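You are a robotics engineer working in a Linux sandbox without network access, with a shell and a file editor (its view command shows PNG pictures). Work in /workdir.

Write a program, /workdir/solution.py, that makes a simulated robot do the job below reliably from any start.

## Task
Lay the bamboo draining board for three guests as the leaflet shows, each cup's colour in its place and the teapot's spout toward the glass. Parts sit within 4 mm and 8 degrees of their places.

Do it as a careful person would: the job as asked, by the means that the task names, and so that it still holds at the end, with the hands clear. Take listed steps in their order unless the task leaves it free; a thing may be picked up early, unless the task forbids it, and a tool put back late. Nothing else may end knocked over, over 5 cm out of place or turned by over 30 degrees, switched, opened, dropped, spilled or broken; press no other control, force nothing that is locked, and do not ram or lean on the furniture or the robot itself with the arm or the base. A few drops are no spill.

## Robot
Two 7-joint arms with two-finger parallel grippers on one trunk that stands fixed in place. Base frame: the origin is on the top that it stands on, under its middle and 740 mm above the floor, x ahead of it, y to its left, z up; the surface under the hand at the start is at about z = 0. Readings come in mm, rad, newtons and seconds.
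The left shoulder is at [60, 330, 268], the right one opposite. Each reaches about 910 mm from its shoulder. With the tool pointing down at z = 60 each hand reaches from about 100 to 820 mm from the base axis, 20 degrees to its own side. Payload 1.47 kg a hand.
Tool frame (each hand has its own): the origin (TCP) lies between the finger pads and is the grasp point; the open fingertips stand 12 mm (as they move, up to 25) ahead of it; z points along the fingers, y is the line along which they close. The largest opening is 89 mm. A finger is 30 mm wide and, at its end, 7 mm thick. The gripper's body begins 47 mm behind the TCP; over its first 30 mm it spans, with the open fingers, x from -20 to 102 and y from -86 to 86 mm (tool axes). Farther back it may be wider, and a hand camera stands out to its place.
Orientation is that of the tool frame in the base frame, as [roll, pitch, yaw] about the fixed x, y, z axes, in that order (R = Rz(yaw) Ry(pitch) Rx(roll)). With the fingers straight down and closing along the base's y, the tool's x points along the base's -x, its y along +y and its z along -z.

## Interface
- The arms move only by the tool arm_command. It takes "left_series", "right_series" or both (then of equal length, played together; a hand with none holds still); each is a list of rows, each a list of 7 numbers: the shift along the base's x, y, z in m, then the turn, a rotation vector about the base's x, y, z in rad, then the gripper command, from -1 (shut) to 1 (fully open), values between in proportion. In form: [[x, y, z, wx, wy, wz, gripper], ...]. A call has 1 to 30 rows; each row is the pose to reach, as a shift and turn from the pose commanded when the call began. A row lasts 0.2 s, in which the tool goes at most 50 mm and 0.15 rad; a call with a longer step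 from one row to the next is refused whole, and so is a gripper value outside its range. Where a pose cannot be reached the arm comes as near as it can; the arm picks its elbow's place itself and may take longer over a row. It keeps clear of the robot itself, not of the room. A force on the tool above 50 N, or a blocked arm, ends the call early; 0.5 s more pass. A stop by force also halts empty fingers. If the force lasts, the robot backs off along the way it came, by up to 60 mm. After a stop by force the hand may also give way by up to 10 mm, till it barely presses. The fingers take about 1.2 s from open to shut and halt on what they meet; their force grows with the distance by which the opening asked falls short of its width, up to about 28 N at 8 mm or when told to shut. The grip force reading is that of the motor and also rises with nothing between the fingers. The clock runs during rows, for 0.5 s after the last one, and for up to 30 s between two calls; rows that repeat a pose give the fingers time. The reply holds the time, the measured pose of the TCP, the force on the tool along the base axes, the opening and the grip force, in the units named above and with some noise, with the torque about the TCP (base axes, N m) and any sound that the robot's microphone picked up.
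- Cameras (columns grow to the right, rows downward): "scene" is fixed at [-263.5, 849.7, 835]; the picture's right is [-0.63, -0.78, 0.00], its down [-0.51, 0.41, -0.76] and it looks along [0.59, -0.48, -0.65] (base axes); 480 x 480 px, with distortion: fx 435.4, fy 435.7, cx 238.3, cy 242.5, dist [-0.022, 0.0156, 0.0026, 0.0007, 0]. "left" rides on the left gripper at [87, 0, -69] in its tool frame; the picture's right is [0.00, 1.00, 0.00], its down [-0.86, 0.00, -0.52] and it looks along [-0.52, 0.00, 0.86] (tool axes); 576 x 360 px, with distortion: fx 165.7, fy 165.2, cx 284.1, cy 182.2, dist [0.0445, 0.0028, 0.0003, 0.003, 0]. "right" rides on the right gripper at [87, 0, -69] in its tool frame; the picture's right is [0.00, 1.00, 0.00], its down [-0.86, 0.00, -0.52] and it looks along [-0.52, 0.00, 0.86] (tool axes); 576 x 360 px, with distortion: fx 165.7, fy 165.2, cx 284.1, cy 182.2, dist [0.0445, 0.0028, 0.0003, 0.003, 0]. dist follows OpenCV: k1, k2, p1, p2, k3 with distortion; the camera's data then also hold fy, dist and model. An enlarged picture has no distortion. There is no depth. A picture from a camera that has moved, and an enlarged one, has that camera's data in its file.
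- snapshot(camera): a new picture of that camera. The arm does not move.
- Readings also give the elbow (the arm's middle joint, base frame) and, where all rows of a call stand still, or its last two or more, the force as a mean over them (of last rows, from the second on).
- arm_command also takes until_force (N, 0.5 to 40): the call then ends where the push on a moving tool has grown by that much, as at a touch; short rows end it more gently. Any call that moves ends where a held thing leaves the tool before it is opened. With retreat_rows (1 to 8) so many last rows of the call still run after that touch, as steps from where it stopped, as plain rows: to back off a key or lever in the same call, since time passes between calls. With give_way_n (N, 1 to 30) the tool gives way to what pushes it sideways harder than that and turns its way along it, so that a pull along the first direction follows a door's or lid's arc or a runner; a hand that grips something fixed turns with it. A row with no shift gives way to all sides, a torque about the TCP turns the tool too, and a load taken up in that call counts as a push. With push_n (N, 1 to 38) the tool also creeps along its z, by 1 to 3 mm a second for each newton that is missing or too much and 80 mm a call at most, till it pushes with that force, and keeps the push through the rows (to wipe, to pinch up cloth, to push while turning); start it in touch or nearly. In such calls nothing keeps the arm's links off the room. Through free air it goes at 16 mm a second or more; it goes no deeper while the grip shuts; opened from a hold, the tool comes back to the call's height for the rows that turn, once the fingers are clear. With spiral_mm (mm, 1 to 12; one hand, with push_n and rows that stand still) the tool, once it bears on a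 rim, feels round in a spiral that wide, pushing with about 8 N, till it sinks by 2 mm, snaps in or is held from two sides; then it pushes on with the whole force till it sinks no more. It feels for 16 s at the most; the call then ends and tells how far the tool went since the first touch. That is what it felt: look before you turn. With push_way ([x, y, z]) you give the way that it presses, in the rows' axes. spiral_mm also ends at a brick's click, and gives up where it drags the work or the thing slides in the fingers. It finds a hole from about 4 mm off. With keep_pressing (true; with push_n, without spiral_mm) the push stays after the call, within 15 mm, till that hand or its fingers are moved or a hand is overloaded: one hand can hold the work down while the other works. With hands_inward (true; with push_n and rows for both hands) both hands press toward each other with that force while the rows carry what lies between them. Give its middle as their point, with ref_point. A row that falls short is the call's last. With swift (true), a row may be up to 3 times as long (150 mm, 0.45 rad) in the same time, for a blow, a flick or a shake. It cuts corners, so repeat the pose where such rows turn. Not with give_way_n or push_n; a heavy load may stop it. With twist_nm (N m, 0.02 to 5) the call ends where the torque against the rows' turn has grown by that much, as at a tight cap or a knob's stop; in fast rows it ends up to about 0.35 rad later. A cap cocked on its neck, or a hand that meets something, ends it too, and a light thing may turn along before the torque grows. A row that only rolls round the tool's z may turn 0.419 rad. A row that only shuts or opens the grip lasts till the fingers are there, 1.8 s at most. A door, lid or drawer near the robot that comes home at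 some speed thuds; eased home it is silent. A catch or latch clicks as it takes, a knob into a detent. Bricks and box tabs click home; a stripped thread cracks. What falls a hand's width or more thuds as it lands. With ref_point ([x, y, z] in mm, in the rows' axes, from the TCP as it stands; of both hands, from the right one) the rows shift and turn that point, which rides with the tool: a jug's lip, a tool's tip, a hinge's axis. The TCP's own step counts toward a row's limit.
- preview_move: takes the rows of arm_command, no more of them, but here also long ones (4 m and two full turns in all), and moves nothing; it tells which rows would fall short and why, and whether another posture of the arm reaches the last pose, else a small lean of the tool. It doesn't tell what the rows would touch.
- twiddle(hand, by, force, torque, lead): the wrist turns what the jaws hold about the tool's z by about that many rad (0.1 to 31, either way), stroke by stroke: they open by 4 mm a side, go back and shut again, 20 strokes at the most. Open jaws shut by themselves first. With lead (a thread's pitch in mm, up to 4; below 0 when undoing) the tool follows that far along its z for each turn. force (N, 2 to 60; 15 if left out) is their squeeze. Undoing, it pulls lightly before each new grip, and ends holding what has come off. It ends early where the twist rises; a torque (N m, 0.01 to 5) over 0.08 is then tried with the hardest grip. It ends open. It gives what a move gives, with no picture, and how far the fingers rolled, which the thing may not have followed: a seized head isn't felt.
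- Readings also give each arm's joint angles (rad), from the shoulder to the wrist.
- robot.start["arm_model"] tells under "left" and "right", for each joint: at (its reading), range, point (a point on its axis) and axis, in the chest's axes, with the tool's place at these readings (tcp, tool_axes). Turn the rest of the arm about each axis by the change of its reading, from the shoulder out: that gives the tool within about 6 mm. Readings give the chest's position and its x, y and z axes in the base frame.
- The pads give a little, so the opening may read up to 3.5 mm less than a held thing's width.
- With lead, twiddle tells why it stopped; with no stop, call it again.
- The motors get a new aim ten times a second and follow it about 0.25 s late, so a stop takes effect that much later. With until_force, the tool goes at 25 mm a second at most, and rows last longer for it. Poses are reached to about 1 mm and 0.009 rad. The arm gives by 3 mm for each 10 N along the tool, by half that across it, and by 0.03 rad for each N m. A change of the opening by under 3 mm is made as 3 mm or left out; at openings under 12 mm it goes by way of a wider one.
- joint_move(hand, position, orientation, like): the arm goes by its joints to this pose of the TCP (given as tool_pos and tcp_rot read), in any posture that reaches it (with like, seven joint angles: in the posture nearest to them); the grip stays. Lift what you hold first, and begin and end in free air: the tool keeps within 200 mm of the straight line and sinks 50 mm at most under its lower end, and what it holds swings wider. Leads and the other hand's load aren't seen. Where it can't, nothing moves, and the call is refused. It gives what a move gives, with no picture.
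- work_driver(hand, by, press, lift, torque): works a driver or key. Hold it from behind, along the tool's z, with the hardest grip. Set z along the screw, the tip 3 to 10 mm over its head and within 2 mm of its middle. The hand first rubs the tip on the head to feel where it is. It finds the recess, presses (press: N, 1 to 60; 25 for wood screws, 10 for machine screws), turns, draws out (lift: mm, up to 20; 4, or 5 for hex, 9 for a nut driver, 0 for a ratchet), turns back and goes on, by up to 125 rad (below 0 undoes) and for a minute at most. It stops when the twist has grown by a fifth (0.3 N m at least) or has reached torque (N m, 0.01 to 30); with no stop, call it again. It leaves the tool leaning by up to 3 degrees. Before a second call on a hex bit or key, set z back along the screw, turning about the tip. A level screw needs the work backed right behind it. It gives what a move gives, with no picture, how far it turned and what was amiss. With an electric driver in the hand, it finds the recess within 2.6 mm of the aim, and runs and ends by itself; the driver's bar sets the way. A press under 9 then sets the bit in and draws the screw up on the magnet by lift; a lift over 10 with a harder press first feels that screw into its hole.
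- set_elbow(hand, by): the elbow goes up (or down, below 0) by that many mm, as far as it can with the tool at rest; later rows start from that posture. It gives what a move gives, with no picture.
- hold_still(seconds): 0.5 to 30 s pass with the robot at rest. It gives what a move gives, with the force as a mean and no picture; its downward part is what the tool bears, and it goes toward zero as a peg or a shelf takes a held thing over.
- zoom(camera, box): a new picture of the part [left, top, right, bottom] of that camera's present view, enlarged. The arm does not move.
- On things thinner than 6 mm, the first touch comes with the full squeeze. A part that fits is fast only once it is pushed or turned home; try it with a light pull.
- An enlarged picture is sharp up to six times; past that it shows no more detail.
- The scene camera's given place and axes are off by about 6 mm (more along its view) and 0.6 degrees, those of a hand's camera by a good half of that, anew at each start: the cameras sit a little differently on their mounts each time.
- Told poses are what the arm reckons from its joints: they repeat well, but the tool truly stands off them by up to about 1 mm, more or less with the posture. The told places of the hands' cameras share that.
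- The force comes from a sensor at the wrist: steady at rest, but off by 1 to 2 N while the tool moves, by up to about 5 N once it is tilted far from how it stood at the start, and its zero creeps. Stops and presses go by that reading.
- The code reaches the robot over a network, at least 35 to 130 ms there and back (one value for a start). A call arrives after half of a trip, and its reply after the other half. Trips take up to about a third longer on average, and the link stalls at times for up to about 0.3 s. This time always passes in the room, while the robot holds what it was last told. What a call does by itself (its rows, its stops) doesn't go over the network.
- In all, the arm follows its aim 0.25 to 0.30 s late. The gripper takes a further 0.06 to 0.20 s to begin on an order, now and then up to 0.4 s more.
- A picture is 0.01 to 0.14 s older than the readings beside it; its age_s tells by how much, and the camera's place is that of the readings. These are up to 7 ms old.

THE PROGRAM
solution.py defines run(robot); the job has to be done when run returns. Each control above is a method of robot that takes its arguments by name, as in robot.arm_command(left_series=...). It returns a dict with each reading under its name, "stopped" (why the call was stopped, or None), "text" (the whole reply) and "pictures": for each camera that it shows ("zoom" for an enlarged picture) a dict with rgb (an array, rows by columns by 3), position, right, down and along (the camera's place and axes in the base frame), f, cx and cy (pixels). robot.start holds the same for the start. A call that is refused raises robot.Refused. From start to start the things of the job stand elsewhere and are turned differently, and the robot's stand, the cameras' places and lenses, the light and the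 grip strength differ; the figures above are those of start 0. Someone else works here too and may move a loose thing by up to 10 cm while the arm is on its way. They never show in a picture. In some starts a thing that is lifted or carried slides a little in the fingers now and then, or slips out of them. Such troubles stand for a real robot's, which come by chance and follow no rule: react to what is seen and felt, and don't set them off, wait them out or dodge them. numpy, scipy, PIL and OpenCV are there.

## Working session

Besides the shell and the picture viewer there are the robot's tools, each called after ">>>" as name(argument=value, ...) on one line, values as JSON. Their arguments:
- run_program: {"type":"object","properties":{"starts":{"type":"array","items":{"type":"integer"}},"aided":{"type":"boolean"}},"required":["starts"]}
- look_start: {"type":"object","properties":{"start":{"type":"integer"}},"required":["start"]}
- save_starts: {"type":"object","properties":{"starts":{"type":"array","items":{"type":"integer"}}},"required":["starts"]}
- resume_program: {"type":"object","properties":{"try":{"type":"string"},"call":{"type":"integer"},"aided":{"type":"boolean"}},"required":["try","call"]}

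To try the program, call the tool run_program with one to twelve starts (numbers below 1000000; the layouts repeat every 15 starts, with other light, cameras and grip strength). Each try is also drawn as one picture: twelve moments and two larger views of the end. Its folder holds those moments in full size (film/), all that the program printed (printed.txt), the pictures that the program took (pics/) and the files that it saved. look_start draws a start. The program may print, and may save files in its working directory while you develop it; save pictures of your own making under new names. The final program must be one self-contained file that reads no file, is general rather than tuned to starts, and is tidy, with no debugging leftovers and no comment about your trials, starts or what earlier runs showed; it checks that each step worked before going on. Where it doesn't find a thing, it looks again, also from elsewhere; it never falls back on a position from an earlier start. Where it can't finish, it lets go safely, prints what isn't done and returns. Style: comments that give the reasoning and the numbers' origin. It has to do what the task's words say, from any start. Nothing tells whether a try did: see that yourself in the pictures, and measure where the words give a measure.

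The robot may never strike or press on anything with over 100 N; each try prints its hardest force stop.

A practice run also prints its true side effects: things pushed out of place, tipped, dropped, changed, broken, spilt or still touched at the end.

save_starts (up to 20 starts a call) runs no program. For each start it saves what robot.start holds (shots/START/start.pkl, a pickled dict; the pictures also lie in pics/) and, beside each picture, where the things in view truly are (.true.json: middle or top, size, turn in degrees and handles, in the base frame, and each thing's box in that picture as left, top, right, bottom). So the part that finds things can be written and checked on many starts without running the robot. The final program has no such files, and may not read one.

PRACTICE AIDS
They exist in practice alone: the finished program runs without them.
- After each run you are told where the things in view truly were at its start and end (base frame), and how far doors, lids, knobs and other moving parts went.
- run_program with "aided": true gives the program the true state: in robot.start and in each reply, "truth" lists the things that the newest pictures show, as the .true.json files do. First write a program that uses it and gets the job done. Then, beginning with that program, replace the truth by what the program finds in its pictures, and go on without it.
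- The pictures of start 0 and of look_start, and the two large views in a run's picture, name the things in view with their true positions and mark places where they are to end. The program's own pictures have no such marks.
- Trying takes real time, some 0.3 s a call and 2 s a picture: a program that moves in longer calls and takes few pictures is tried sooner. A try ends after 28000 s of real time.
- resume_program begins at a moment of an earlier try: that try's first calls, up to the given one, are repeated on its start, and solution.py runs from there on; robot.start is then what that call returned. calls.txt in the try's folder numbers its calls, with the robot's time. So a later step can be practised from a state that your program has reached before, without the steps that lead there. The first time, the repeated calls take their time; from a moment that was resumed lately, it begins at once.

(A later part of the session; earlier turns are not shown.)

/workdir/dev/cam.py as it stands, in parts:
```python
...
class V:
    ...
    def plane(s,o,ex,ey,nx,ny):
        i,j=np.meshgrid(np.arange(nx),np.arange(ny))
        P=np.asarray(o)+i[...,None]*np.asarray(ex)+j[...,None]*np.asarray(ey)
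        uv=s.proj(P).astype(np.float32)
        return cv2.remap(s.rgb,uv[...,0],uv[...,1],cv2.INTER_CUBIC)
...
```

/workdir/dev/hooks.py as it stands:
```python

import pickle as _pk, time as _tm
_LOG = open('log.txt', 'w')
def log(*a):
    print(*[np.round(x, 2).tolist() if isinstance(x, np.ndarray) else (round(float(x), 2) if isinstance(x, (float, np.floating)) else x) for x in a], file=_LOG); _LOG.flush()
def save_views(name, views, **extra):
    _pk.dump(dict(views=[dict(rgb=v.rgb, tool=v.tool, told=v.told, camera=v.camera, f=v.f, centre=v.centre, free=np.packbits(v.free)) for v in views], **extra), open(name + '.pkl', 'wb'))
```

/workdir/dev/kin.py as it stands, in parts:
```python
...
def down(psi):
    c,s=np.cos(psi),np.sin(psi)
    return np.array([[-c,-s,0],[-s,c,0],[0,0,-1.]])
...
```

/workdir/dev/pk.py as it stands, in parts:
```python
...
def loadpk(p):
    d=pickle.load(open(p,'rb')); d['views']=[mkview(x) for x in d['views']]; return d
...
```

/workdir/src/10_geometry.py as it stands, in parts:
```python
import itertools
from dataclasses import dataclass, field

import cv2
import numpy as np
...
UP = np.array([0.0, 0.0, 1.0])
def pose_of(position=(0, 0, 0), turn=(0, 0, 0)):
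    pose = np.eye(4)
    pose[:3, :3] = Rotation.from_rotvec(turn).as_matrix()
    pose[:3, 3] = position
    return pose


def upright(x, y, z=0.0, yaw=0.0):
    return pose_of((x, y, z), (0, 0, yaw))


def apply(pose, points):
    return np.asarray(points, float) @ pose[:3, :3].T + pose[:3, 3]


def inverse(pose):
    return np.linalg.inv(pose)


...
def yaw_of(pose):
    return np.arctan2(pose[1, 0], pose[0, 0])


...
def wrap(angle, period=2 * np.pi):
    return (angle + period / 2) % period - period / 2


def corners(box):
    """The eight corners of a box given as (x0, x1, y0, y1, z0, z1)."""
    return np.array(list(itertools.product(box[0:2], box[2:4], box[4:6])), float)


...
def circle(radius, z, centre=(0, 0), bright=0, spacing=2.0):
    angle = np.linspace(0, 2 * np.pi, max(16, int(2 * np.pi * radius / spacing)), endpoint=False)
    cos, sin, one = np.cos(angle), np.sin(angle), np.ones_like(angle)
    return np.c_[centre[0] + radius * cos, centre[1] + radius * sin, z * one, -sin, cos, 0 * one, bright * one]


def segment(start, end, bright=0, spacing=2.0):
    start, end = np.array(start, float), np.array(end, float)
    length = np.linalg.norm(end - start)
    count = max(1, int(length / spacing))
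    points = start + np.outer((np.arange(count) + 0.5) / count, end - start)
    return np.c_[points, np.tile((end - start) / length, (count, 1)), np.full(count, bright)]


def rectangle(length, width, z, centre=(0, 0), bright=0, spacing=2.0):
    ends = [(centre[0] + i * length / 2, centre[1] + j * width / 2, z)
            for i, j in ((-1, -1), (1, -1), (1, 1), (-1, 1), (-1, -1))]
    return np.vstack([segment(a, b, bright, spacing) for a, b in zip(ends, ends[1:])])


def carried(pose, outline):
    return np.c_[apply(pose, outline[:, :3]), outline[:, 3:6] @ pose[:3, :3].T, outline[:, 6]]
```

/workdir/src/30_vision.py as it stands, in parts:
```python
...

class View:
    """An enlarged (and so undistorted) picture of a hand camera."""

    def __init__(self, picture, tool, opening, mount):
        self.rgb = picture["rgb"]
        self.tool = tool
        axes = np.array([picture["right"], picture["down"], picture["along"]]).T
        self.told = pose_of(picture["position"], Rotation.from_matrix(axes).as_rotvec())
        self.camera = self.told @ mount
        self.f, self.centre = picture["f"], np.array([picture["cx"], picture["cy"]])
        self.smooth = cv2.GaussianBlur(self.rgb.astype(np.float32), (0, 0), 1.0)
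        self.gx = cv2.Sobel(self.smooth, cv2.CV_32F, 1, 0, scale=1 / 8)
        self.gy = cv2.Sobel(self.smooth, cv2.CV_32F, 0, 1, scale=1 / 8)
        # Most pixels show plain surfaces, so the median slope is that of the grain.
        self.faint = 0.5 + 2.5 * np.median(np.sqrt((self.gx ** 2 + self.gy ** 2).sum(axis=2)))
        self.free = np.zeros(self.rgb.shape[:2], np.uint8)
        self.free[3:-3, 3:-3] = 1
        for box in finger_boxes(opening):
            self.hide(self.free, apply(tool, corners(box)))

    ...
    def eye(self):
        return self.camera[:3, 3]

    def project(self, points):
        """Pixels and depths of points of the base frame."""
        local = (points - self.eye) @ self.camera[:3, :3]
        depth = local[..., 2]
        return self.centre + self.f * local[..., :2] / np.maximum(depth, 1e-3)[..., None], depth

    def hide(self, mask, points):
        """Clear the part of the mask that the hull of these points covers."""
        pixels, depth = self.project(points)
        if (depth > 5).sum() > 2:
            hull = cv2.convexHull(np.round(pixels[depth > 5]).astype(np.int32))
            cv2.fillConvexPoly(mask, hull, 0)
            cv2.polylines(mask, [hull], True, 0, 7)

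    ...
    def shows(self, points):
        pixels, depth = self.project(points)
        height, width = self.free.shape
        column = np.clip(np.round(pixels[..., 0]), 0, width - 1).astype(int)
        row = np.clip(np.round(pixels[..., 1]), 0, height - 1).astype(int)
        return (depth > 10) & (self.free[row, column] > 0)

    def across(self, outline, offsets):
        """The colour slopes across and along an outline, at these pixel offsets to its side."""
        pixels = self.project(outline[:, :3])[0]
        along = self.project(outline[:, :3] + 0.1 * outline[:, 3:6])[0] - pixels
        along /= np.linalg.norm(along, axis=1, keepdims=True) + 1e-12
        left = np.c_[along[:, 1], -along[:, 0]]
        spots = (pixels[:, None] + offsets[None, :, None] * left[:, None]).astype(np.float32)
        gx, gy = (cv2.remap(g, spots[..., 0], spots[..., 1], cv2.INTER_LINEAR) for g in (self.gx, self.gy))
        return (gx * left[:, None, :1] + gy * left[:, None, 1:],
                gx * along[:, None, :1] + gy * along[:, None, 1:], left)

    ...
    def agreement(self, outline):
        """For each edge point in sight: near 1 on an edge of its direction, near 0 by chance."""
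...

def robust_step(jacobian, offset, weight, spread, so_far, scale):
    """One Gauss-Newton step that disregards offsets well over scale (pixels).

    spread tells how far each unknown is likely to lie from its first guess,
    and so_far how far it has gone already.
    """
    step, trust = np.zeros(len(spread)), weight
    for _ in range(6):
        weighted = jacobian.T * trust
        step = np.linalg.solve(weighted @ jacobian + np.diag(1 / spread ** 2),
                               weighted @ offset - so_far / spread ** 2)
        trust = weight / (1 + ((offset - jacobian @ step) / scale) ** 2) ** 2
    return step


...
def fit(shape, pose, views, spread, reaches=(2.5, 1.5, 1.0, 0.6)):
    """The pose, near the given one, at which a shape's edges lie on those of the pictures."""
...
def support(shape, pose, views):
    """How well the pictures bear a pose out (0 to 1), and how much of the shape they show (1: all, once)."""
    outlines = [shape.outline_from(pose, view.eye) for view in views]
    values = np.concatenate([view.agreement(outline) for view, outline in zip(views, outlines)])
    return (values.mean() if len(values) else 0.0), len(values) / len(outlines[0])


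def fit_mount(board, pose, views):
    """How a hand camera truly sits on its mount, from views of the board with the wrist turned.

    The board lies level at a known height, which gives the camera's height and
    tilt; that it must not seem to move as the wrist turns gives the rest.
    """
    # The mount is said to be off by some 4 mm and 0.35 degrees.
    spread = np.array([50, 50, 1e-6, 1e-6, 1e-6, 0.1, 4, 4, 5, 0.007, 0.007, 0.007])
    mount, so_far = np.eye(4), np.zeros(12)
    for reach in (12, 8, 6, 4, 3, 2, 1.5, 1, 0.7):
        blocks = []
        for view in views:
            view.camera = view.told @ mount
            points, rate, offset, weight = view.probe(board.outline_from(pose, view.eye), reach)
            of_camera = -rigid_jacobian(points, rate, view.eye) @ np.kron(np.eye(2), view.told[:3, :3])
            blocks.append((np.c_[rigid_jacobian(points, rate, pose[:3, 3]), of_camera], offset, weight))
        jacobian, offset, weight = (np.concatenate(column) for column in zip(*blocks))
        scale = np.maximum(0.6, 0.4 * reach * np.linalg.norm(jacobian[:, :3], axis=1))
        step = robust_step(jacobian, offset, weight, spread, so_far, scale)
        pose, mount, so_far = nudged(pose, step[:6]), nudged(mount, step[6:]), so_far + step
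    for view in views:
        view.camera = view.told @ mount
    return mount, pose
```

```bash
cd /workdir
cat > src/20_shapes.py <<'EOF'


# ---------------------------------------------------------------------------
# The things of the job.  Their sizes are measured from close pictures; each
# has its origin in the middle of its foot, and z up.
# ---------------------------------------------------------------------------

@dataclass
class Shape:
    edges: np.ndarray        # its sharp edges; those level with the first are the ones searched for
    body: list               # upright blocks that enclose it: (x, y, half length, half width, rounding, top)
    width: float = 0.0       # between the pads
    tips: float = 0.0        # how high over its foot the fingertips go
    period: float = 0.0      # the turn after which it looks the same; 0 if it is round
    grain: float = 1.0       # of the grid on which it is searched for
    tubes: np.ndarray = None  # an outline of centre lines, with a radius in the last column

    @property
    def height(self):
        return max(block[5] for block in self.body)

    @property
    def radius(self):
        return max(np.hypot(abs(x) + length, abs(y) + width) + rounding for x, y, length, width, rounding, _ in self.body)

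    @cached_property
    def hulls(self):
        """For each block, points round its bottom and its top."""
        ring = circle(1.0, 0.0)[:, :2] @ pose_of(turn=(0, 0, 0.01))[:2, :2]
        return [np.array([(*point, z) for point in (x, y) + np.sign(ring) * (length, width) + rounding * ring for z in (0, top)])
                for x, y, length, width, rounding, top in self.body]

    def tube_outline(self, pose, eye):
        """Round tubes have no edges; their sides lie square to the line of sight."""
        lines = carried(pose, self.tubes)
        side = np.cross(lines[:, 3:6], lines[:, :3] - eye)
        side *= lines[:, 6:] / np.linalg.norm(side, axis=1, keepdims=True)
        outline = np.vstack([np.c_[lines[:, :3] + sign * side, lines[:, 3:6], np.zeros(len(lines))] for sign in (-1, 1)])
        # Behind the belly they are hidden, and before it they are clay on clay.
        sight = outline[:, :3] - eye
        miss = np.linalg.norm(np.cross(sight, apply(pose, BELLY) - eye), axis=1) / np.linalg.norm(sight, axis=1)
        return outline[miss > self.width / 2 + 3]

    def outline_from(self, pose, eye):
        outline = carried(pose, self.edges)
        return outline if self.tubes is None else np.vstack([outline, self.tube_outline(pose, eye)])


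def drum(radius, top, x=0.0, y=0.0):
    return x, y, 0.0, 0.0, radius, top


def slab(length, width, top, x=0.0, y=0.0):
    return x, y, length / 2, width / 2, 0.0, top


def rim(outer, inner, z):
    return np.vstack([circle(outer, z, spacing=1.5), circle(inner, z, spacing=1.5)])


def tube(joints):
    """A centre line through these (x, z, radius) in the teapot's middle plane."""
    return np.vstack([np.c_[line[:, :6], np.linspace(a[2], b[2], len(line))]
                      for a, b in zip(joints, joints[1:])
                      for line in [segment((a[0], 0, a[1]), (b[0], 0, b[1]), spacing=1.5)]])


BOARD_TOP, POCKET_FLOOR = 35.0, 29.0
BELLY = (0, 0, 28)
SPOUT = [(30, 19, 6.0), (41, 26, 5.0), (46, 39, 3.9), (52, 47, 3.2)]
HANDLE = [(-40 + 12 * np.cos(angle), 29 + 12 * np.sin(angle), 2.8) for angle in np.radians(np.arange(45, 316, 15))]

# The board's x runs to the robot's right and its y away from the robot.  Its
# top is brighter than the table and than the pockets, which tells the pockets'
# rims from their floors' edges.  The drain slots are too narrow to measure by.
BOARD = Shape(np.vstack([rectangle(360, 220, BOARD_TOP, bright=1, spacing=3)]
                        + [circle(radius, BOARD_TOP, (x, 48), -1) for x, radius in ((-118, 25.2), (0, 30.2), (118, 22.2))]
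                        + [rectangle(102.4, 54.4, BOARD_TOP, (x, -66), -1, 3) for x in (-113, 0, 113)]),
              [slab(360, 220, BOARD_TOP)], period=2 * np.pi, grain=3.0)

# The leaflet is an A3 sheet that leans back on a stand; its origin is the middle of its lower edge.
SHEET = [(-210, 0, 0), (210, 0, 0), (210, 134, 265), (-210, 134, 265)]
LEAFLET = Shape(np.vstack([segment(a, b, 1, 4) for a, b in zip(SHEET, SHEET[1:] + SHEET[:1])]),
                [slab(420, 195 - 13.4 * k, 26.5 * (k + 1), y=(195 + 13.4 * k) / 2) for k in range(10)],
                period=2 * np.pi, grain=3.0)

# The fingertips stop short of whatever the part is to stand in, and the pads cover its widest place.
JAR = Shape(circle(19.4, 72.5, spacing=1.0), [drum(26, 60), drum(20, 73)], width=52, tips=30)
REST = Shape(rim(29, 20.2, 18), [drum(29, 18)], width=58, tips=8)
GLASS = Shape(rim(26.9, 23.8, 66), [drum(29, 66)], width=58, tips=18)
TEAPOT = Shape(rim(19.9, 16.8, 50), [drum(29, 50), (0, 0, 50, 0, 6, 50)], width=58, tips=15, period=2 * np.pi,
               tubes=np.vstack([tube(SPOUT), tube(HANDLE)]))
LID = Shape(np.vstack([circle(21, 9.2, spacing=1.0), circle(4, 29.2)]), [drum(21, 16), drum(7.5, 29)], width=14.5, tips=18)
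SIEVE = Shape(rim(29.4, 26.3, 26), [drum(29.5, 26)], width=59, tips=18.5)
COASTER = Shape(np.vstack([rectangle(100, 52, 17), circle(13.7, 17, (-26, 0)), circle(13.7, 17, (26, 0))]),
                [slab(100, 52, 17)], width=52, tips=8, period=np.pi, grain=1.5)
AROMA_CUP = Shape(rim(16.5, 13.4, 50), [drum(16.5, 50)], width=33, tips=26)
TASTING_CUP = Shape(rim(24.5, 21.4, 31), [drum(24.5, 31)], width=49, tips=18)

# The robot's own stand: both arms' columns, and the camera pole with its drum and plate.
STAND = Shape(np.zeros((0, 7)), [drum(62, 340, 60, 330), drum(62, 340, 60, -330), drum(52, 75, -5),
                                 slab(202, 60, 112, -29), drum(25, 900, -10)])
# The table is 1400 by 850 mm, with the board near its middle and a wall at its left end.
TABLE_HALF, TABLE_FRONT = 690.0, 760.0
WALL = Shape(np.zeros((0, 7)), [slab(3000, 100, 2000, y=50)])

GUESTS = ("green", "white", "blue")

# The leaflet's steps in their order: the part, its shape, what it stands on,
# its foot's place on that, and how deep it sinks in there.  The teapot's x is
# its spout, and the glass lies toward the board's +x.
STEPS = ([("leaf jar", JAR, "board", (-118, 48, POCKET_FLOOR), 6),
          ("pot rest", REST, "board", (0, 48, POCKET_FLOOR), 6),
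          ("glass", GLASS, "board", (118, 48, POCKET_FLOOR), 6),
          ("teapot", TEAPOT, "pot rest", (0, 0, 12), 6),
          ("sieve", SIEVE, "glass", (0, 0, 50), 16),
          ("lid", LID, "teapot", (0, 0, 44), 6)]
         + [(f"{guest} cups' coaster", COASTER, "board", (113 * (k - 1), -66, POCKET_FLOOR), 6) for k, guest in enumerate(GUESTS)]
         + [(f"{guest} aroma cup", AROMA_CUP, f"{guest} cups' coaster", (-26, 0, 12), 5) for guest in GUESTS]
         + [(f"{guest} tasting cup", TASTING_CUP, f"{guest} cups' coaster", (26, 0, 12), 5) for guest in GUESTS])
EOF
python3 - <<'EOF'
import re
p='/workdir/src/10_geometry.py'; s=open(p).read()
s=s.replace("from dataclasses import dataclass, field\n","from dataclasses import dataclass\nfrom functools import cached_property\n")
open(p,'w').write(s)
p='/workdir/src/30_vision.py'; s=open(p).read()
s=s.replace('''        self.smooth = cv2.GaussianBlur(self.rgb.astype(np.float32), (0, 0), 1.0)
        self.gx = cv2.Sobel(self.smooth, cv2.CV_32F, 1, 0, scale=1 / 8)
        self.gy = cv2.Sobel(self.smooth, cv2.CV_32F, 0, 1, scale=1 / 8)
        # Most pixels show plain surfaces, so the median slope is that of the grain.
        self.faint = 0.5 + 2.5 * np.median(np.sqrt((self.gx ** 2 + self.gy ** 2).sum(axis=2)))
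''','''        gx, gy = slopes(self.rgb.astype(np.float32), 1.0)
        self.faint = faint_slope((gx ** 2 + gy ** 2).sum(axis=2))
        # Kept as hundredths in 16 bits, since a survey holds many pictures at once.
        self.slopes = [np.round(100 * g).astype(np.int16) for g in (gx, gy)]
''')
s=s.replace('''class View:''','''def slopes(image, blur):
    smooth = cv2.GaussianBlur(image, (0, 0), blur)
    return cv2.Sobel(smooth, cv2.CV_32F, 1, 0, scale=1 / 8), cv2.Sobel(smooth, cv2.CV_32F, 0, 1, scale=1 / 8)


def faint_slope(squares):
    """The slope at which an edge counts half.  Most pixels show plain surfaces, so the median is the grain's."""
    return 0.5 + 2.5 * np.sqrt(np.median(squares))


class View:''')
s=s.replace("gx, gy = (cv2.remap(g, spots[..., 0], spots[..., 1], cv2.INTER_LINEAR) for g in (self.gx, self.gy))","gx, gy = (cv2.remap(g, spots[..., 0], spots[..., 1], cv2.INTER_LINEAR) / 100 for g in self.slopes)")
s=s.replace('''

def robust_step(''','''
    def from_above(self, grid):
        """The edges on a level grid of points, and how much this picture counts at each.

        An edge is a complex number of up to unit size at twice its normal's
        angle, which makes it the same whichever side is the brighter.
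        """
        step = grid[0, 1, 0] - grid[0, 0, 0]
        pixels, depth = self.project(grid)
        rise = self.eye[2] - grid[0, 0, 2]
        # Pixels to a grid step, in the direction that perspective shortens most.
        detail = step * self.f * rise / np.maximum(depth * np.linalg.norm(grid - self.eye, axis=2), 1)
        weight = ndimage.minimum_filter(self.shows(grid), 5) * np.clip(1.4 * detail - 0.4, 0, 1)
        if not weight.any():
            return 0.0, 0.0
        image = cv2.GaussianBlur(self.rgb.astype(np.float32), (0, 0), 0.4 * np.median(detail[weight > 0]))
        gx, gy = slopes(cv2.remap(image, pixels.astype(np.float32), None, cv2.INTER_LINEAR), 0.7)
        squares = (gx ** 2 + gy ** 2).sum(axis=2)
        return weight * ((gx + 1j * gy) ** 2).sum(axis=2) / (squares + faint_slope(squares[weight > 0]) ** 2), weight


def edge_map(views, grid):
    """The mean of the pictures' edges on a level grid.  Only edges at that height agree between pictures."""
    total, weights = np.zeros(grid.shape[:2], np.complex64), np.full(grid.shape[:2], 0.3)
    for view in views:
        shown = ndimage.binary_dilation(view.shows(grid[::12, ::12]))
        if shown.any():
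            part = tuple(slice(12 * cut.start, 12 * cut.stop) for cut in ndimage.find_objects(shown.astype(int))[0])
            edges, weight = view.from_above(grid[part])
            total[part] += edges
            weights[part] += weight
    return total / weights.astype(np.float32)


def search(shape, views, area, count, floor=0.0, yaws=None):
    """The likeliest poses of a shape that stands upright on a floor, within an area (x0, x1, y0, y1)."""
    step, level = shape.grain, shape.edges[0, 2]
    edges = shape.edges[shape.edges[:, 2] == level]
    reach = np.hypot(edges[:, 0], edges[:, 1]).max()
    margin = int(reach / step) + 4
    xs, ys = (low + step * (np.arange(fft.next_fast_len(int((high - low) / step) + 2 * margin + 1)) - margin)
              for low, high in (area[:2], area[2:]))
    grid = np.stack(np.broadcast_arrays(xs, ys[:, None], floor + level), axis=2)
    spectrum = fft.fft2(edge_map(views, grid))
    if yaws is None:
        # In turns that move the farthest edge by two grid steps; a teapot's rim is round like a cup's.
        yaws = np.arange(0, shape.period, 2 * step / reach) if shape.period and shape.tubes is None else [0.0]
    best, best_yaw = np.full(spectrum.shape, -1.0), np.zeros(spectrum.shape)
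    for yaw in yaws:
        turned = carried(upright(0, 0, 0, yaw), edges)
        columns, rows = np.round(turned[:, :2] / step).astype(int).T
        template = np.zeros_like(spectrum)
        np.add.at(template, (rows, columns), -(turned[:, 3] + 1j * turned[:, 4]) ** 2)
        score = fft.ifft2(spectrum * fft.fft2(template).conj()).real
        best_yaw[score > best] = yaw
        best = np.maximum(best, score)
    best[(ys < area[2]) | (ys > area[3])] = -1
    best[:, (xs < area[0]) | (xs > area[1])] = -1
    peaks = np.argwhere((best == ndimage.maximum_filter(best, 21)) & (best > 0.05 * len(edges)))
    return [upright(xs[column], ys[row], floor, best_yaw[row, column])
            for row, column in sorted(peaks, key=lambda peak: -best[tuple(peak)])[:count]]


def robust_step(''')
s=s.replace('''

def fit_mount(''','''

def spout_turned(shape, pose, views):
    """The teapot's pose turned so that its spout and handle lie on those of the pictures."""
    def score(turned):
        values = np.concatenate([view.agreement(shape.tube_outline(turned, view.eye)) for view in views])
        return values.sum() / (len(values) + 30)
    return max((pose @ upright(0, 0, 0, yaw) for yaw in np.radians(np.arange(0, 360, 2))), key=score)


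def fit_mount(''')
open(p,'w').write(s)
EOF
cat > src/40_arm.py <<'EOF'


# ---------------------------------------------------------------------------
# The arms.
# ---------------------------------------------------------------------------

FULL_OPENING = 88.9
# From robot.start["arm_model"]: the links, and where the wrist's centre lies from the TCP.
UPPER_ARM, FOREARM, WRIST_BACK, WRIST_ASIDE = 297.7, 351.2, 247.0, 76.0
ARM_SPAN = (140.0, 644.0)  # shoulder to wrist: its 134 to 649 mm less a margin
MAX_TWIST = 2.9            # the last joint ends at 3.05
LINK_RADIUS = 65.0


class Trouble(Exception):
    """A step did not work.  The job goes on from what is seen next."""


def fingertip(opening):
    """How far the fingertips stand ahead of the TCP.

    They swing on 55 mm links: 12 mm when wide open, 25 mm when nearly shut.
    """
    return np.sqrt(55 ** 2 - ((opening - 17) / 2) ** 2) - 29.6


def finger_boxes(opening):
    """Both fingers with their linkage, as boxes in the tool frame (from side views)."""
    inner, tip = opening / 2, fingertip(opening)
    one = [(-15, 15, inner, inner + 7, tip - 12, tip),
           (-15, 15, inner, inner + 15, tip - 42, tip - 12),
           (-13, 13, inner - 2, inner + 22, tip - 56, tip - 42),
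           (-10, 10, inner - 8, inner + 36, tip - 68, tip - 54),
           (-10, 10, inner - 8, 57 + opening / 3, tip - 90, tip - 66)]
    return one + [(x0, x1, -y1, -y0, z0, z1) for x0, x1, y0, y1, z0, z1 in one]


# The gripper's body in two steps, the block on its back, the camera, its bracket and the wrist.
HAND_BOXES = [(-26, 26, -52, 52, -85, -47), (-38, 38, -52, 52, -180, -85), (-57, -33, -17, 17, -127, -85),
              (66, 102, -22, 22, -90, -47), (38, 90, -12, 12, -135, -75), (-48, 48, -48, 48, -300, -180)]


@cache
def hand_points(opening):
    """Points at most 14 mm apart all over the hand, in the tool frame."""
    points = []
    for box in finger_boxes(opening) + HAND_BOXES:
        low, high = np.array(box[::2]), np.array(box[1::2])
        grid = np.array(list(itertools.product(*(np.linspace(a, b, int((b - a) / 14) + 2) for a, b in zip(low, high)))))
        points.append(grid[((grid == low) | (grid == high)).any(axis=1)])
    return np.vstack(points)


def tool_pose(position, heading, lean=0.0):
    """The tool pointing down, its camera looking along heading.

    lean tips it about the line along which the fingers close, so the pads stay
    upright; above 0 it brings the camera's side down.
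    """
    return upright(*position, heading) @ pose_of(turn=(0, np.pi - lean, 0))


def raised(pose, by):
    return upright(0, 0, by) @ pose


class Arm:
    """One arm with its gripper and camera.

    A stance is (radius, azimuth, height, twist, lean) about the arm's own
    column; twist is 0 with the camera on the far side.  With the elbow on top
    each of these is close to one joint's work, so a move by the joints passes
    through blends of the two stances.
    """

    def __init__(self, robot, side):
        self.robot, self.side = robot, side
        self.outward = 1 if side == "left" else -1
        start = robot.start
        self.shoulder = np.array(start["arm_model"][side]["point"][0]) + start["chest position"]
        self.lens = start["pictures"][side]
        self.mount = np.eye(4)
        self.read(start)
        self.aim, self.asked = self.pose, self.opening
        self.camera_on_tool = inverse(self.pose) @ camera_pose(self.lens)

    def read(self, reply):
        self.pose = pose_of(reply[self.side + "_tool_pos"],
                            Rotation.from_euler("xyz", reply[self.side + "_tcp_rot"]).as_rotvec())
        self.opening = reply[self.side + "_grip_width"]
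        self.stopped = reply["stopped"]

    def stance_of(self, tool):
        x, y = tool[:2, 3] - self.shoulder[:2]
        azimuth = np.arctan2(y, x)
        twist = wrap(np.arctan2(-tool[0, 1], tool[1, 1]) - azimuth - np.pi)
        return np.array([np.hypot(x, y), azimuth, tool[2, 3], twist, np.arctan2(-tool[2, 0], -tool[2, 2])])

    def tool_at(self, stance):
        radius, azimuth, height, twist, lean = stance
        x, y = self.shoulder[:2] + radius * np.array([np.cos(azimuth), np.sin(azimuth)])
        return tool_pose((x, y, height), azimuth + np.pi + twist, lean)

    def wrist_at(self, tool):
        behind = apply(tool, (0, 0, -WRIST_BACK))
        home = (self.shoulder - behind) * (1, 1, 0)
        home -= tool[:3, 2] * (home @ tool[:3, 2])
        return behind + WRIST_ASIDE * home / np.linalg.norm(home)

    def slack(self, tool):
        """How far the wrist is inside its reach at this pose; below 0 if it is outside."""
        span = np.linalg.norm(self.wrist_at(tool) - self.shoulder)
        return min(span - ARM_SPAN[0], ARM_SPAN[1] - span)

    def link_points(self, tool):
        """The elbow and the forearm's middle, for a pose within reach."""
        wrist = self.wrist_at(tool)
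        span = np.linalg.norm(wrist - self.shoulder)
        ahead = (wrist - self.shoulder) / span
        outward = (tool[:3, 3] - self.shoulder) * (1, 1, 0)
        over = np.cross(np.cross(outward, UP), ahead)
        along = (span ** 2 + UPPER_ARM ** 2 - FOREARM ** 2) / (2 * span)
        elbow = self.shoulder + along * ahead + np.sqrt(UPPER_ARM ** 2 - along ** 2) * over / np.linalg.norm(over)
        return np.array([elbow, (elbow + wrist) / 2])

    def arrive(self, reply, tool):
        """Take a move's readings; tells whether it ran to its end."""
        self.read(reply)
        # Poses are reached to about 1 mm; after a stop or a shortfall the robot counts from where it is.
        arrived = self.stopped is None and np.linalg.norm(self.pose[:3, 3] - tool[:3, 3]) < 4
        self.aim = tool if arrived else self.pose
        return arrived

    def swing(self, tool):
        """Go by the joints, to the posture with the elbow on top: rows would let it drift sideways."""
        _, azimuth, _, twist, _ = self.stance_of(tool)
        # The right arm is the left one's mirror image, so its joints count the other way.
        like = [-self.outward * azimuth, 0.0, 0.0, 2.0, 0.0, 1.2, self.outward * twist]
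        try:
            reply = self.robot.joint_move(hand=self.side, position=tool[:3, 3].tolist(), like=[float(angle) for angle in like],
                                          orientation=Rotation.from_matrix(tool[:3, :3]).as_euler("xyz").tolist())
        except self.robot.Refused:
            raise Trouble(f"the {self.side} arm finds no way") from None
        if not self.arrive(reply, tool):
            raise Trouble(f"the {self.side} arm stopped on its way")

    def rows(self, tool, step):
        """A straight way to this pose, in rows of at most step (mm) and 0.1 rad."""
        shift = tool[:3, 3] - self.aim[:3, 3]
        turn = Rotation.from_matrix(tool[:3, :3] @ self.aim[:3, :3].T).as_rotvec()
        count = min(30, 1 + int(max(np.linalg.norm(shift) / step, np.linalg.norm(turn) / 0.1)))
        grip = float(np.clip(2 * self.asked / FULL_OPENING - 1, -1, 1))
        return {self.side + "_series": [[*(shift * k / count / 1000).tolist(), *(turn * k / count).tolist(), grip]
                                        for k in range(1, count + 1)]}

    def reaches(self, tool):
        return "every row is in reach" in self.robot.preview_move(**self.rows(tool, 45))["text"]

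    def slide(self, tool, step=40.0, **options):
        """Go straight to a pose; tells whether the hand got there."""
        return self.arrive(self.robot.arm_command(**self.rows(tool, step), **options), tool)

    def grip(self, opening):
        self.asked = opening
        self.slide(self.aim)

    def zoom(self, box):
        picture = self.robot.zoom(camera=self.side, box=[int(round(side)) for side in box])["pictures"]["zoom"]
        return View(picture, self.pose, self.opening, self.mount)

    def look_wide(self, times):
        """The picture's upper two thirds (the hand fills the rest), in parts enlarged so many times."""
        height, width = np.array(self.lens["rgb"].shape[:2]) / times
        return [self.zoom([column * width, row * height, (column + 1) * width, (row + 1) * height])
                for row in range(int(np.ceil(times * 2 / 3))) for column in range(times)]

    def look_at(self, points):
        """A list of one picture, enlarged just enough to hold these points; empty if they are out of sight."""
        local = apply(inverse(self.pose @ self.camera_on_tool @ self.mount), points)
        local = local[local[:, 2] > 10]
        if len(local) == 0:
            return []
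        ray = np.clip(local[:, :2] / local[:, 2:], -2, 2)
        ray *= 1 + self.lens["dist"][0] * (ray ** 2).sum(axis=1, keepdims=True)
        pixels = ray * self.lens["f"] + (self.lens["cx"], self.lens["cy"])
        size = np.array(self.lens["rgb"].shape[1::-1], float)
        # The gripper's body fills the lowest sixth of the picture.
        low, high = np.maximum(pixels.min(axis=0), 0), np.minimum(pixels.max(axis=0), size * (1, 5 / 6))
        if (high - low).min() < 3:
            return []
        half = size / 2 * max(1 / 6, *((high - low) / size))
        middle = np.clip((low + high) / 2, half, size - half)
        return [self.zoom([*(middle - half), *(middle + half)])]
EOF
python3 - <<'EOF'
p='/workdir/src/10_geometry.py'; s=open(p).read()
s=s.replace("from functools import cached_property","from functools import cache, cached_property")
open(p,'w').write(s)
p='/workdir/src/30_vision.py'; s=open(p).read()
s=s.replace('''        self.tool = tool
        axes = np.array([picture["right"], picture["down"], picture["along"]]).T
        self.told = pose_of(picture["position"], Rotation.from_matrix(axes).as_rotvec())
''','''        self.tool, self.told = tool, camera_pose(picture)
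''')
s=s.replace('''def slopes(''','''def camera_pose(picture):
    axes = np.array([picture["right"], picture["down"], picture["along"]]).T
    return pose_of(picture["position"], Rotation.from_matrix(axes).as_rotvec())


def slopes(''')
s=s.replace('''        for box in finger_boxes(opening):
            self.hide(self.free, apply(tool, corners(box)))''','''        for box in finger_boxes(opening) + HAND_BOXES[:1]:
            self.hide(self.free, apply(tool, corners(box)))''')
open(p,'w').write(s)
EOF
cat > dev/x7.py <<'EOF'
def run(robot):
    t0=_tm.time()
    arms=[Arm(robot,k) for k in ('left','right')]; views=[]
    for a in arms:
        if a.pose[2,3]<330: a.slide(raised(a.pose,330-a.pose[2,3]))
    for a in sorted(arms,key=lambda a:a.outward*a.pose[1,3]):
        a.swing(a.tool_at((420,-0.4*a.outward,330,0,0)))
    for a in arms: views+=a.look_wide(2)
    save_views('first',views)
    C=[fit(BOARD,p,views,np.array([20,20,0,0,0,.1]),(12,8,5,3,2)) for p in search(BOARD,views,(100,600,-600,600),3)]
    log([(np.round(p[:2,3]).tolist(),round(np.degrees(yaw_of(p))),np.round(support(BOARD,p,views),2).tolist()) for p in C],_tm.time()-t0)
    bp=C[0]; wall=bp[1,3]+TABLE_HALF
    def park(a):
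        az=0.9*a.outward
        if a.outward>0: az=min(az,np.arcsin(np.clip((wall-150-330)/330,-.3,1)))
        a.swing(a.tool_at((330,az,450,0,0)))
    park(arms[1]); S=[]
    for a in arms:
        s=a.stance_of(bp); s=np.array([np.clip(s[0],330,560),s[1],330,0,0]); views=[]
        for z,tw in ((330,(-2,0,2)),(180,(2,0,-2))):
            for t in tw:
                s[2:4]=z,t; a.swing(a.tool_at(s))
                for box in ((-180,10,-110,110,35,35),(-10,180,-110,110,35,35)): views+=a.look_at(apply(bp,corners(box)))
        a.mount,bp=fit_mount(BOARD,bp,views); log('mount',a.mount[:3,3],Rotation.from_matrix(a.mount[:3,:3]).as_rotvec()*1000,bp[:3,3],np.degrees(yaw_of(bp)),np.array(support(BOARD,bp,views)))
        tw=[-2.1,0,2.1]
        for dy in (150,430):
            P=upright(350,bp[1,3]+a.outward*dy); s=a.stance_of(P); s=np.array([np.clip(s[0],330,560),s[1],290,0,0])
            for t in tw:
                s[3]=t; a.swing(a.tool_at(s)); S+=a.look_wide(3)
            tw=tw[::-1]; log(s,a.link_points(a.aim))
        park(a)
    save_views('survey',S,board=bp,truth=robot.start.get('truth')); log(_tm.time()-t0)
EOF
cat src/[1-4]*.py dev/hooks.py dev/x7.py > solution.py && python3 -c "import solution; print(len(solution.hand_points(70)))" && python3 - <<'EOF'
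import sys; sys.path.insert(0,'/workdir/dev')
from pk import *
import time
d=loadpk('runs/009_start9/left_board.pkl'); t=time.time()
print([(p[:2,3],np.degrees(yaw_of(p))) for p in search(BOARD,d['views'],(100,600,-600,600),3)],time.time()-t)
for n,sh in (('teapot',TEAPOT),('coaster',COASTER),('lid',LID),('glass',GLASS),('jar',JAR)):
    d=loadpk(f'runs/009_start9/{n}.pkl'); c=d['truth']['centre']
    for v in d['views']:
        t=time.time(); p=search(sh,[v],(c[0]-100,c[0]+100,c[1]-100,c[1]+100),3)[0]
        if sh.tubes is not None: p=spout_turned(sh,p,[v])
        p=fit(sh,p,[v],np.array([3,3,0,0,0,.05*(sh.period>0)]))
        print(n,(p[:2,3]-c[:2]).round(1),round(np.degrees(yaw_of(p)),1),np.round(support(sh,p,[v]),2),round(time.time()-t,2))
EOF
```

```text
1338
[(array([322., 159.]), np.float64(-90.10777559863519)), (array([322., 273.]), np.float64(-90.10777559863519)), (array([190., 159.]), np.float64(89.96407480045495))] 0.9213478565216064
teapot [ 0.8 -0.9] -86.8 [0.83 1.  ] 0.06
teapot [ 1.  -0.9] -87.7 [0.81 1.  ] 0.07
teapot [ 1.5 -1.3] -86.8 [0.78 1.  ] 0.06
teapot [ 1.1 -1.1] -86.6 [0.73 1.  ] 0.06
teapot [ 0.5 -0.9] -87.1 [0.69 1.  ] 0.07
teapot [ 1.  -0.6] -86.9 [0.69 1.  ] 0.06
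coaster [0.7 0. ] 79.8 [0.92 0.99] 0.07
coaster [ 1.1 -0.2] 80.3 [0.88 1.  ] 0.06
coaster [ 1.1 -0.3] 79.6 [0.9 1. ] 0.06
coaster [ 0.8 -0.6] 79.7 [0.75 1.  ] 0.05
coaster [ 0.6 -0.6] 79.6 [0.7 1. ] 0.05
coaster [0.8 0.1] 79.8 [0.77 0.98] 0.05
lid [ 1.5 -0.2] 0.0 [0.96 1.  ] 0.02
lid [ 1.4 -0.8] -0.0 [0.94 1.  ] 0.02
lid [ 1.9 -0.7] 0.0 [0.95 1.  ] 0.02
lid [ 1.6 -1. ] 0.0 [0.92 1.  ] 0.02
lid [ 1.2 -0.8] 0.0 [0.87 1.  ] 0.02
lid [ 1.4 -0.2] 0.0 [0.88 1.  ] 0.01
glass [0.3 0.7] 0.0 [0.94 1.  ] 0.02
glass [-0.1  0.1] -0.0 [0.91 1.  ] 0.02
glass [ 0.4 -0.2] 0.0 [0.96 1.  ] 0.02
glass [ 0.7 -0.3] 0.0 [0.93 1.  ] 0.02
glass [-0.5 -0. ] -0.0 [0.94 1.  ] 0.02
glass [-0.1  0.9] 0.0 [0.96 1.  ] 0.02
jar [-0.5  0.6] 0.0 [0.94 1.  ] 0.02
jar [-0.5  0.5] 0.0 [0.9 1. ] 0.02
jar [-0.2  0.5] 0.0 [0.97 1.  ] 0.02
jar [-0.1  0.4] 0.0 [0.89 1.  ] 0.02
jar [-0.3  0.5] -0.0 [0.87 1.  ] 0.02
jar [-0.3  0.5] -0.0 [0.91 1.  ] 0.02
```

>>> run_program(starts=[32,36,43,37,42], aided=true)

```text
start 32: the program ran to its end; ended at 103 s after 135 calls; force stops 0; side effects: none; picture: runs/011_start32/film.png
truly, at the start (base frame, mm): bamboo draining board middle [320.0, -240.0, 18.0], turned -90.0 degrees; oblong coaster middle [99.0, -95.0, 9.0], turned -33.0 degrees; green aroma cup middle [126.0, -575.0, 25.0], turned 70.0 degrees; green tasting cup middle [292.0, -540.0, 16.0], turned 109.0 degrees; oblong coaster middle [478.0, -110.0, 9.0], turned 102.0 degrees; white aroma cup middle [479.0, -336.0, 25.0], turned 3.0 degrees; white tasting cup middle [159.0, -497.0, 16.0], turned -11.0 degrees; oblong coaster middle [361.0, 44.0, 9.0], turned 5.0 degrees; blue aroma cup middle [308.0, -473.0, 25.0], turned 104.0 degrees; blue tasting cup middle [559.0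, -599.0, 16.0], turned -178.0 degrees; stone pot rest middle [121.0, 114.0, 9.0], turned 151.0 degrees; small clay teapot middle [427.0, 159.0, 25.0], turned 132.0 degrees; small clay lid middle [479.0, -9.0, 15.0], turned -156.0 degrees; glass sharing cup middle [205.0, -671.0, 33.0], turned 107.0 degrees; steel leaf sieve middle [366.0, -722.0, 13.0], turned 163.0 degrees; black leaf jar middle [441.0, -486.0, 37.0], turned 12.0 degrees
truly, at the end (base frame, mm): bamboo draining board middle [320.0, -240.0, 18.0], turned -90.0 degrees; oblong coaster middle [99.0, -95.0, 9.0], turned -33.0 degrees; green aroma cup middle [126.0, -575.0, 25.0], turned 70.0 degrees; green tasting cup middle [292.0, -540.0, 16.0], turned 109.0 degrees; oblong coaster middle [478.0, -110.0, 9.0], turned 102.0 degrees; white aroma cup middle [479.0, -336.0, 25.0], turned 3.0 degrees; white tasting cup middle [159.0, -497.0, 16.0], turned -11.0 degrees; oblong coaster middle [361.0, 44.0, 9.0], turned 5.0 degrees; blue aroma cup middle [308.0, -473.0, 25.0], turned 104.0 degrees; blue tasting cup middle [559.0, -599.0, 16.0], turned -178.0 degrees; stone pot rest middle [121.0, 114.0, 9.0], turned 151.0 degrees; small clay teapot middle [427.0, 159.0, 25.0], turned 132.0 degrees; small clay lid middle [479.0, -9.0, 15.0], turned -156.0 degrees; glass sharing cup middle [205.0, -671.0, 33.0], turned 107.0 degrees; steel leaf sieve middle [366.0, -722.0, 13.0], turned 163.0 degrees; black leaf jar middle [441.0, -486.0, 37.0], turned 12.0 degrees

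start 36: the program ran to its end; ended at 99 s after 134 calls; force stops 0; side effects: none; picture: runs/011_start36/film.png
truly, at the start (base frame, mm): bamboo draining board middle [288.0, 43.0, 18.0], turned -90.0 degrees; oblong coaster middle [265.0, 322.0, 9.0], turned 49.0 degrees; green aroma cup middle [493.0, -251.0, 25.0], turned -164.0 degrees; green tasting cup middle [455.0, -128.0, 16.0], turned 113.0 degrees; oblong coaster middle [473.0, 221.0, 9.0], turned 67.0 degrees; white aroma cup middle [682.0, -194.0, 25.0], turned 83.0 degrees; white tasting cup middle [294.0, -195.0, 16.0], turned -144.0 degrees; oblong coaster middle [365.0, 434.0, 9.0], turned -82.0 degrees; blue aroma cup middle [231.0, -319.0, 25.0], turned -164.0 degrees; blue tasting cup middle [465.0, -387.0, 16.0], turned -102.0 degrees; small clay teapot middle [662.0, 440.0, 25.0], turned -129.0 degrees; small clay lid middle [547.0, 338.0, 15.0], turned 111.0 degrees; glass sharing cup middle [207.0, -434.0, 33.0], turned 1.0 degrees; steel leaf sieve middle [131.0, -200.0, 13.0], turned 62.0 degrees; black leaf jar middle [484.0, 6.0, 37.0], turned 84.0 degrees; leaflet middle [644.0, 60.0, 133.0], turned -90.0 degrees
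truly, at the end (base frame, mm): bamboo draining board middle [288.0, 43.0, 18.0], turned -90.0 degrees; oblong coaster middle [265.0, 322.0, 9.0], turned 49.0 degrees; green aroma cup middle [493.0, -251.0, 25.0], turned -164.0 degrees; green tasting cup middle [455.0, -128.0, 16.0], turned 113.0 degrees; oblong coaster middle [473.0, 221.0, 9.0], turned 67.0 degrees; white aroma cup middle [682.0, -194.0, 25.0], turned 83.0 degrees; white tasting cup middle [294.0, -195.0, 16.0], turned -144.0 degrees; oblong coaster middle [365.0, 434.0, 9.0], turned -82.0 degrees; blue aroma cup middle [231.0, -319.0, 25.0], turned -164.0 degrees; blue tasting cup middle [465.0, -387.0, 16.0], turned -102.0 degrees; small clay teapot middle [662.0, 440.0, 25.0], turned -129.0 degrees; small clay lid middle [547.0, 338.0, 15.0], turned 111.0 degrees; glass sharing cup middle [207.0, -434.0, 33.0], turned 1.0 degrees; steel leaf sieve middle [131.0, -200.0, 13.0], turned 62.0 degrees; black leaf jar middle [484.0, 6.0, 37.0], turned 84.0 degrees

start 43: the program ran to its end; ended at 98 s after 135 calls; force stops 0; side effects: none; picture: runs/011_start43/film.png
truly, at the start (base frame, mm): bamboo draining board middle [294.0, 96.0, 18.0], turned -83.0 degrees; oblong coaster middle [186.0, 392.0, 9.0], turned -41.0 degrees; green aroma cup middle [495.0, -50.0, 25.0], turned 140.0 degrees; green tasting cup middle [300.0, -470.0, 16.0], turned 31.0 degrees; oblong coaster middle [483.0, 161.0, 9.0], turned -97.0 degrees; white aroma cup middle [318.0, -258.0, 25.0], turned 8.0 degrees; white tasting cup middle [443.0, -168.0, 16.0], turned -112.0 degrees; oblong coaster middle [522.0, 343.0, 9.0], turned 108.0 degrees; blue aroma cup middle [236.0, -200.0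, 25.0], turned -38.0 degrees; blue tasting cup middle [603.0, -211.0, 16.0], turned 51.0 degrees; stone pot rest middle [333.0, 399.0, 9.0], turned -165.0 degrees; small clay teapot middle [364.0, 515.0, 25.0], turned -112.0 degrees; small clay lid middle [480.0, 522.0, 15.0], turned 19.0 degrees; glass sharing cup middle [274.0, -367.0, 33.0], turned -139.0 degrees; steel leaf sieve middle [511.0, -342.0, 13.0], turned 142.0 degrees; black leaf jar middle [51.0, -92.0, 37.0], turned 152.0 degrees
truly, at the end (base frame, mm): bamboo draining board middle [294.0, 96.0, 18.0], turned -83.0 degrees; oblong coaster middle [186.0, 392.0, 9.0], turned -41.0 degrees; green aroma cup middle [495.0, -50.0, 25.0], turned 140.0 degrees; green tasting cup middle [300.0, -470.0, 16.0], turned 31.0 degrees; oblong coaster middle [483.0, 161.0, 9.0], turned -97.0 degrees; white aroma cup middle [318.0, -258.0, 25.0], turned 8.0 degrees; white tasting cup middle [443.0, -168.0, 16.0], turned -112.0 degrees; oblong coaster middle [522.0, 343.0, 9.0], turned 108.0 degrees; blue aroma cup middle [236.0, -200.0, 25.0], turned -38.0 degrees; blue tasting cup middle [603.0, -211.0, 16.0], turned 51.0 degrees; stone pot rest middle [333.0, 399.0, 9.0], turned -165.0 degrees; small clay teapot middle [364.0, 515.0, 25.0], turned -112.0 degrees; small clay lid middle [480.0, 522.0, 15.0], turned 19.0 degrees; glass sharing cup middle [274.0, -367.0, 33.0], turned -139.0 degrees; steel leaf sieve middle [511.0, -342.0, 13.0], turned 142.0 degrees; black leaf jar middle [51.0, -92.0, 37.0], turned 152.0 degrees

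start 37: the program ran to its end; ended at 104 s after 135 calls; force stops 0; side effects: none; picture: runs/011_start37/film.png
truly, at the start (base frame, mm): bamboo draining board middle [316.0, 276.0, 18.0], turned -90.0 degrees; oblong coaster middle [191.0, 553.0, 9.0], turned -152.0 degrees; green aroma cup middle [216.0, 55.0, 25.0], turned -41.0 degrees; green tasting cup middle [124.0, 81.0, 16.0], turned -159.0 degrees; oblong coaster middle [320.0, 543.0, 9.0], turned -86.0 degrees; white aroma cup middle [482.0, 59.0, 25.0], turned -45.0 degrees; white tasting cup middle [337.0, -109.0, 16.0], turned 42.0 degrees; oblong coaster middle [676.0, 559.0, 9.0], turned 90.0 degrees; blue aroma cup middle [463.0, -14.0, 25.0], turned -111.0 degrees; blue tasting cup middle [519.0, -147.0, 16.0], turned -67.0 degrees; stone pot rest middle [491.0, 425.0, 9.0], turned -79.0 degrees; small clay teapot middle [454.0, 649.0, 25.0], turned -113.0 degrees; small clay lid middle [120.0, 655.0, 15.0], turned -146.0 degrees; glass sharing cup middle [280.0, -273.0, 33.0], turned -43.0 degrees; steel leaf sieve middle [408.0, -215.0, 13.0], turned -22.0 degrees; black leaf jar middle [352.0, 1.0, 37.0], turned 119.0 degrees
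truly, at the end (base frame, mm): bamboo draining board middle [316.0, 276.0, 18.0], turned -90.0 degrees; oblong coaster middle [191.0, 553.0, 9.0], turned -152.0 degrees; green aroma cup middle [216.0, 55.0, 25.0], turned -41.0 degrees; green tasting cup middle [124.0, 81.0, 16.0], turned -159.0 degrees; oblong coaster middle [320.0, 543.0, 9.0], turned -86.0 degrees; white aroma cup middle [482.0, 59.0, 25.0], turned -45.0 degrees; white tasting cup middle [337.0, -109.0, 16.0], turned 42.0 degrees; oblong coaster middle [676.0, 559.0, 9.0], turned 90.0 degrees; blue aroma cup middle [463.0, -14.0, 25.0], turned -111.0 degrees; blue tasting cup middle [519.0, -147.0, 16.0], turned -67.0 degrees; stone pot rest middle [491.0, 425.0, 9.0], turned -79.0 degrees; small clay teapot middle [454.0, 649.0, 25.0], turned -113.0 degrees; small clay lid middle [120.0, 655.0, 15.0], turned -146.0 degrees; glass sharing cup middle [280.0, -273.0, 33.0], turned -43.0 degrees; steel leaf sieve middle [408.0, -215.0, 13.0], turned -22.0 degrees; black leaf jar middle [352.0, 1.0, 37.0], turned 119.0 degrees

start 42: the program ran to its end; ended at 98 s after 135 calls; force stops 0; side effects: none; picture: runs/011_start42/film.png
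truly, at the start (base frame, mm): bamboo draining board middle [380.0, 271.0, 18.0], turned -95.0 degrees; oblong coaster middle [477.0, 529.0, 9.0], turned 90.0 degrees; green aroma cup middle [165.0, 235.0, 25.0], turned 27.0 degrees; green tasting cup middle [141.0, -36.0, 16.0], turned 102.0 degrees; oblong coaster middle [370.0, 587.0, 9.0], turned 89.0 degrees; white aroma cup middle [413.0, 1.0, 25.0], turned -26.0 degrees; white tasting cup middle [521.0, -51.0, 16.0], turned -107.0 degrees; oblong coaster middle [277.0, 757.0, 9.0], turned 15.0 degrees; blue aroma cup middle [228.0, -160.0, 25.0], turned 105.0 degrees; blue tasting cup middle [284.0, -66.0, 16.0], turned 73.0 degrees; stone pot rest middle [287.0, 630.0, 9.0], turned 54.0 degrees; small clay teapot middle [77.0, 540.0, 25.0], turned 63.0 degrees; small clay lid middle [600.0, 586.0, 15.0], turned 37.0 degrees; glass sharing cup middle [436.0, -97.0, 33.0], turned -167.0 degrees; steel leaf sieve middle [418.0, -235.0, 13.0], turned -119.0 degrees; black leaf jar middle [197.0, 69.0, 37.0], turned 164.0 degrees
truly, at the end (base frame, mm): bamboo draining board middle [380.0, 271.0, 18.0], turned -95.0 degrees; oblong coaster middle [477.0, 529.0, 9.0], turned 90.0 degrees; green aroma cup middle [165.0, 235.0, 25.0], turned 27.0 degrees; green tasting cup middle [141.0, -36.0, 16.0], turned 102.0 degrees; oblong coaster middle [370.0, 587.0, 9.0], turned 89.0 degrees; white aroma cup middle [413.0, 1.0, 25.0], turned -26.0 degrees; white tasting cup middle [521.0, -51.0, 16.0], turned -107.0 degrees; oblong coaster middle [277.0, 757.0, 9.0], turned 15.0 degrees; blue aroma cup middle [228.0, -160.0, 25.0], turned 105.0 degrees; blue tasting cup middle [284.0, -66.0, 16.0], turned 73.0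 degrees; stone pot rest middle [287.0, 630.0, 9.0], turned 54.0 degrees; small clay teapot middle [77.0, 540.0, 25.0], turned 63.0 degrees; small clay lid middle [600.0, 586.0, 15.0], turned 37.0 degrees; glass sharing cup middle [436.0, -97.0, 33.0], turned -167.0 degrees; steel leaf sieve middle [418.0, -235.0, 13.0], turned -119.0 degrees; black leaf jar middle [197.0, 69.0, 37.0], turned 164.0 degrees
```

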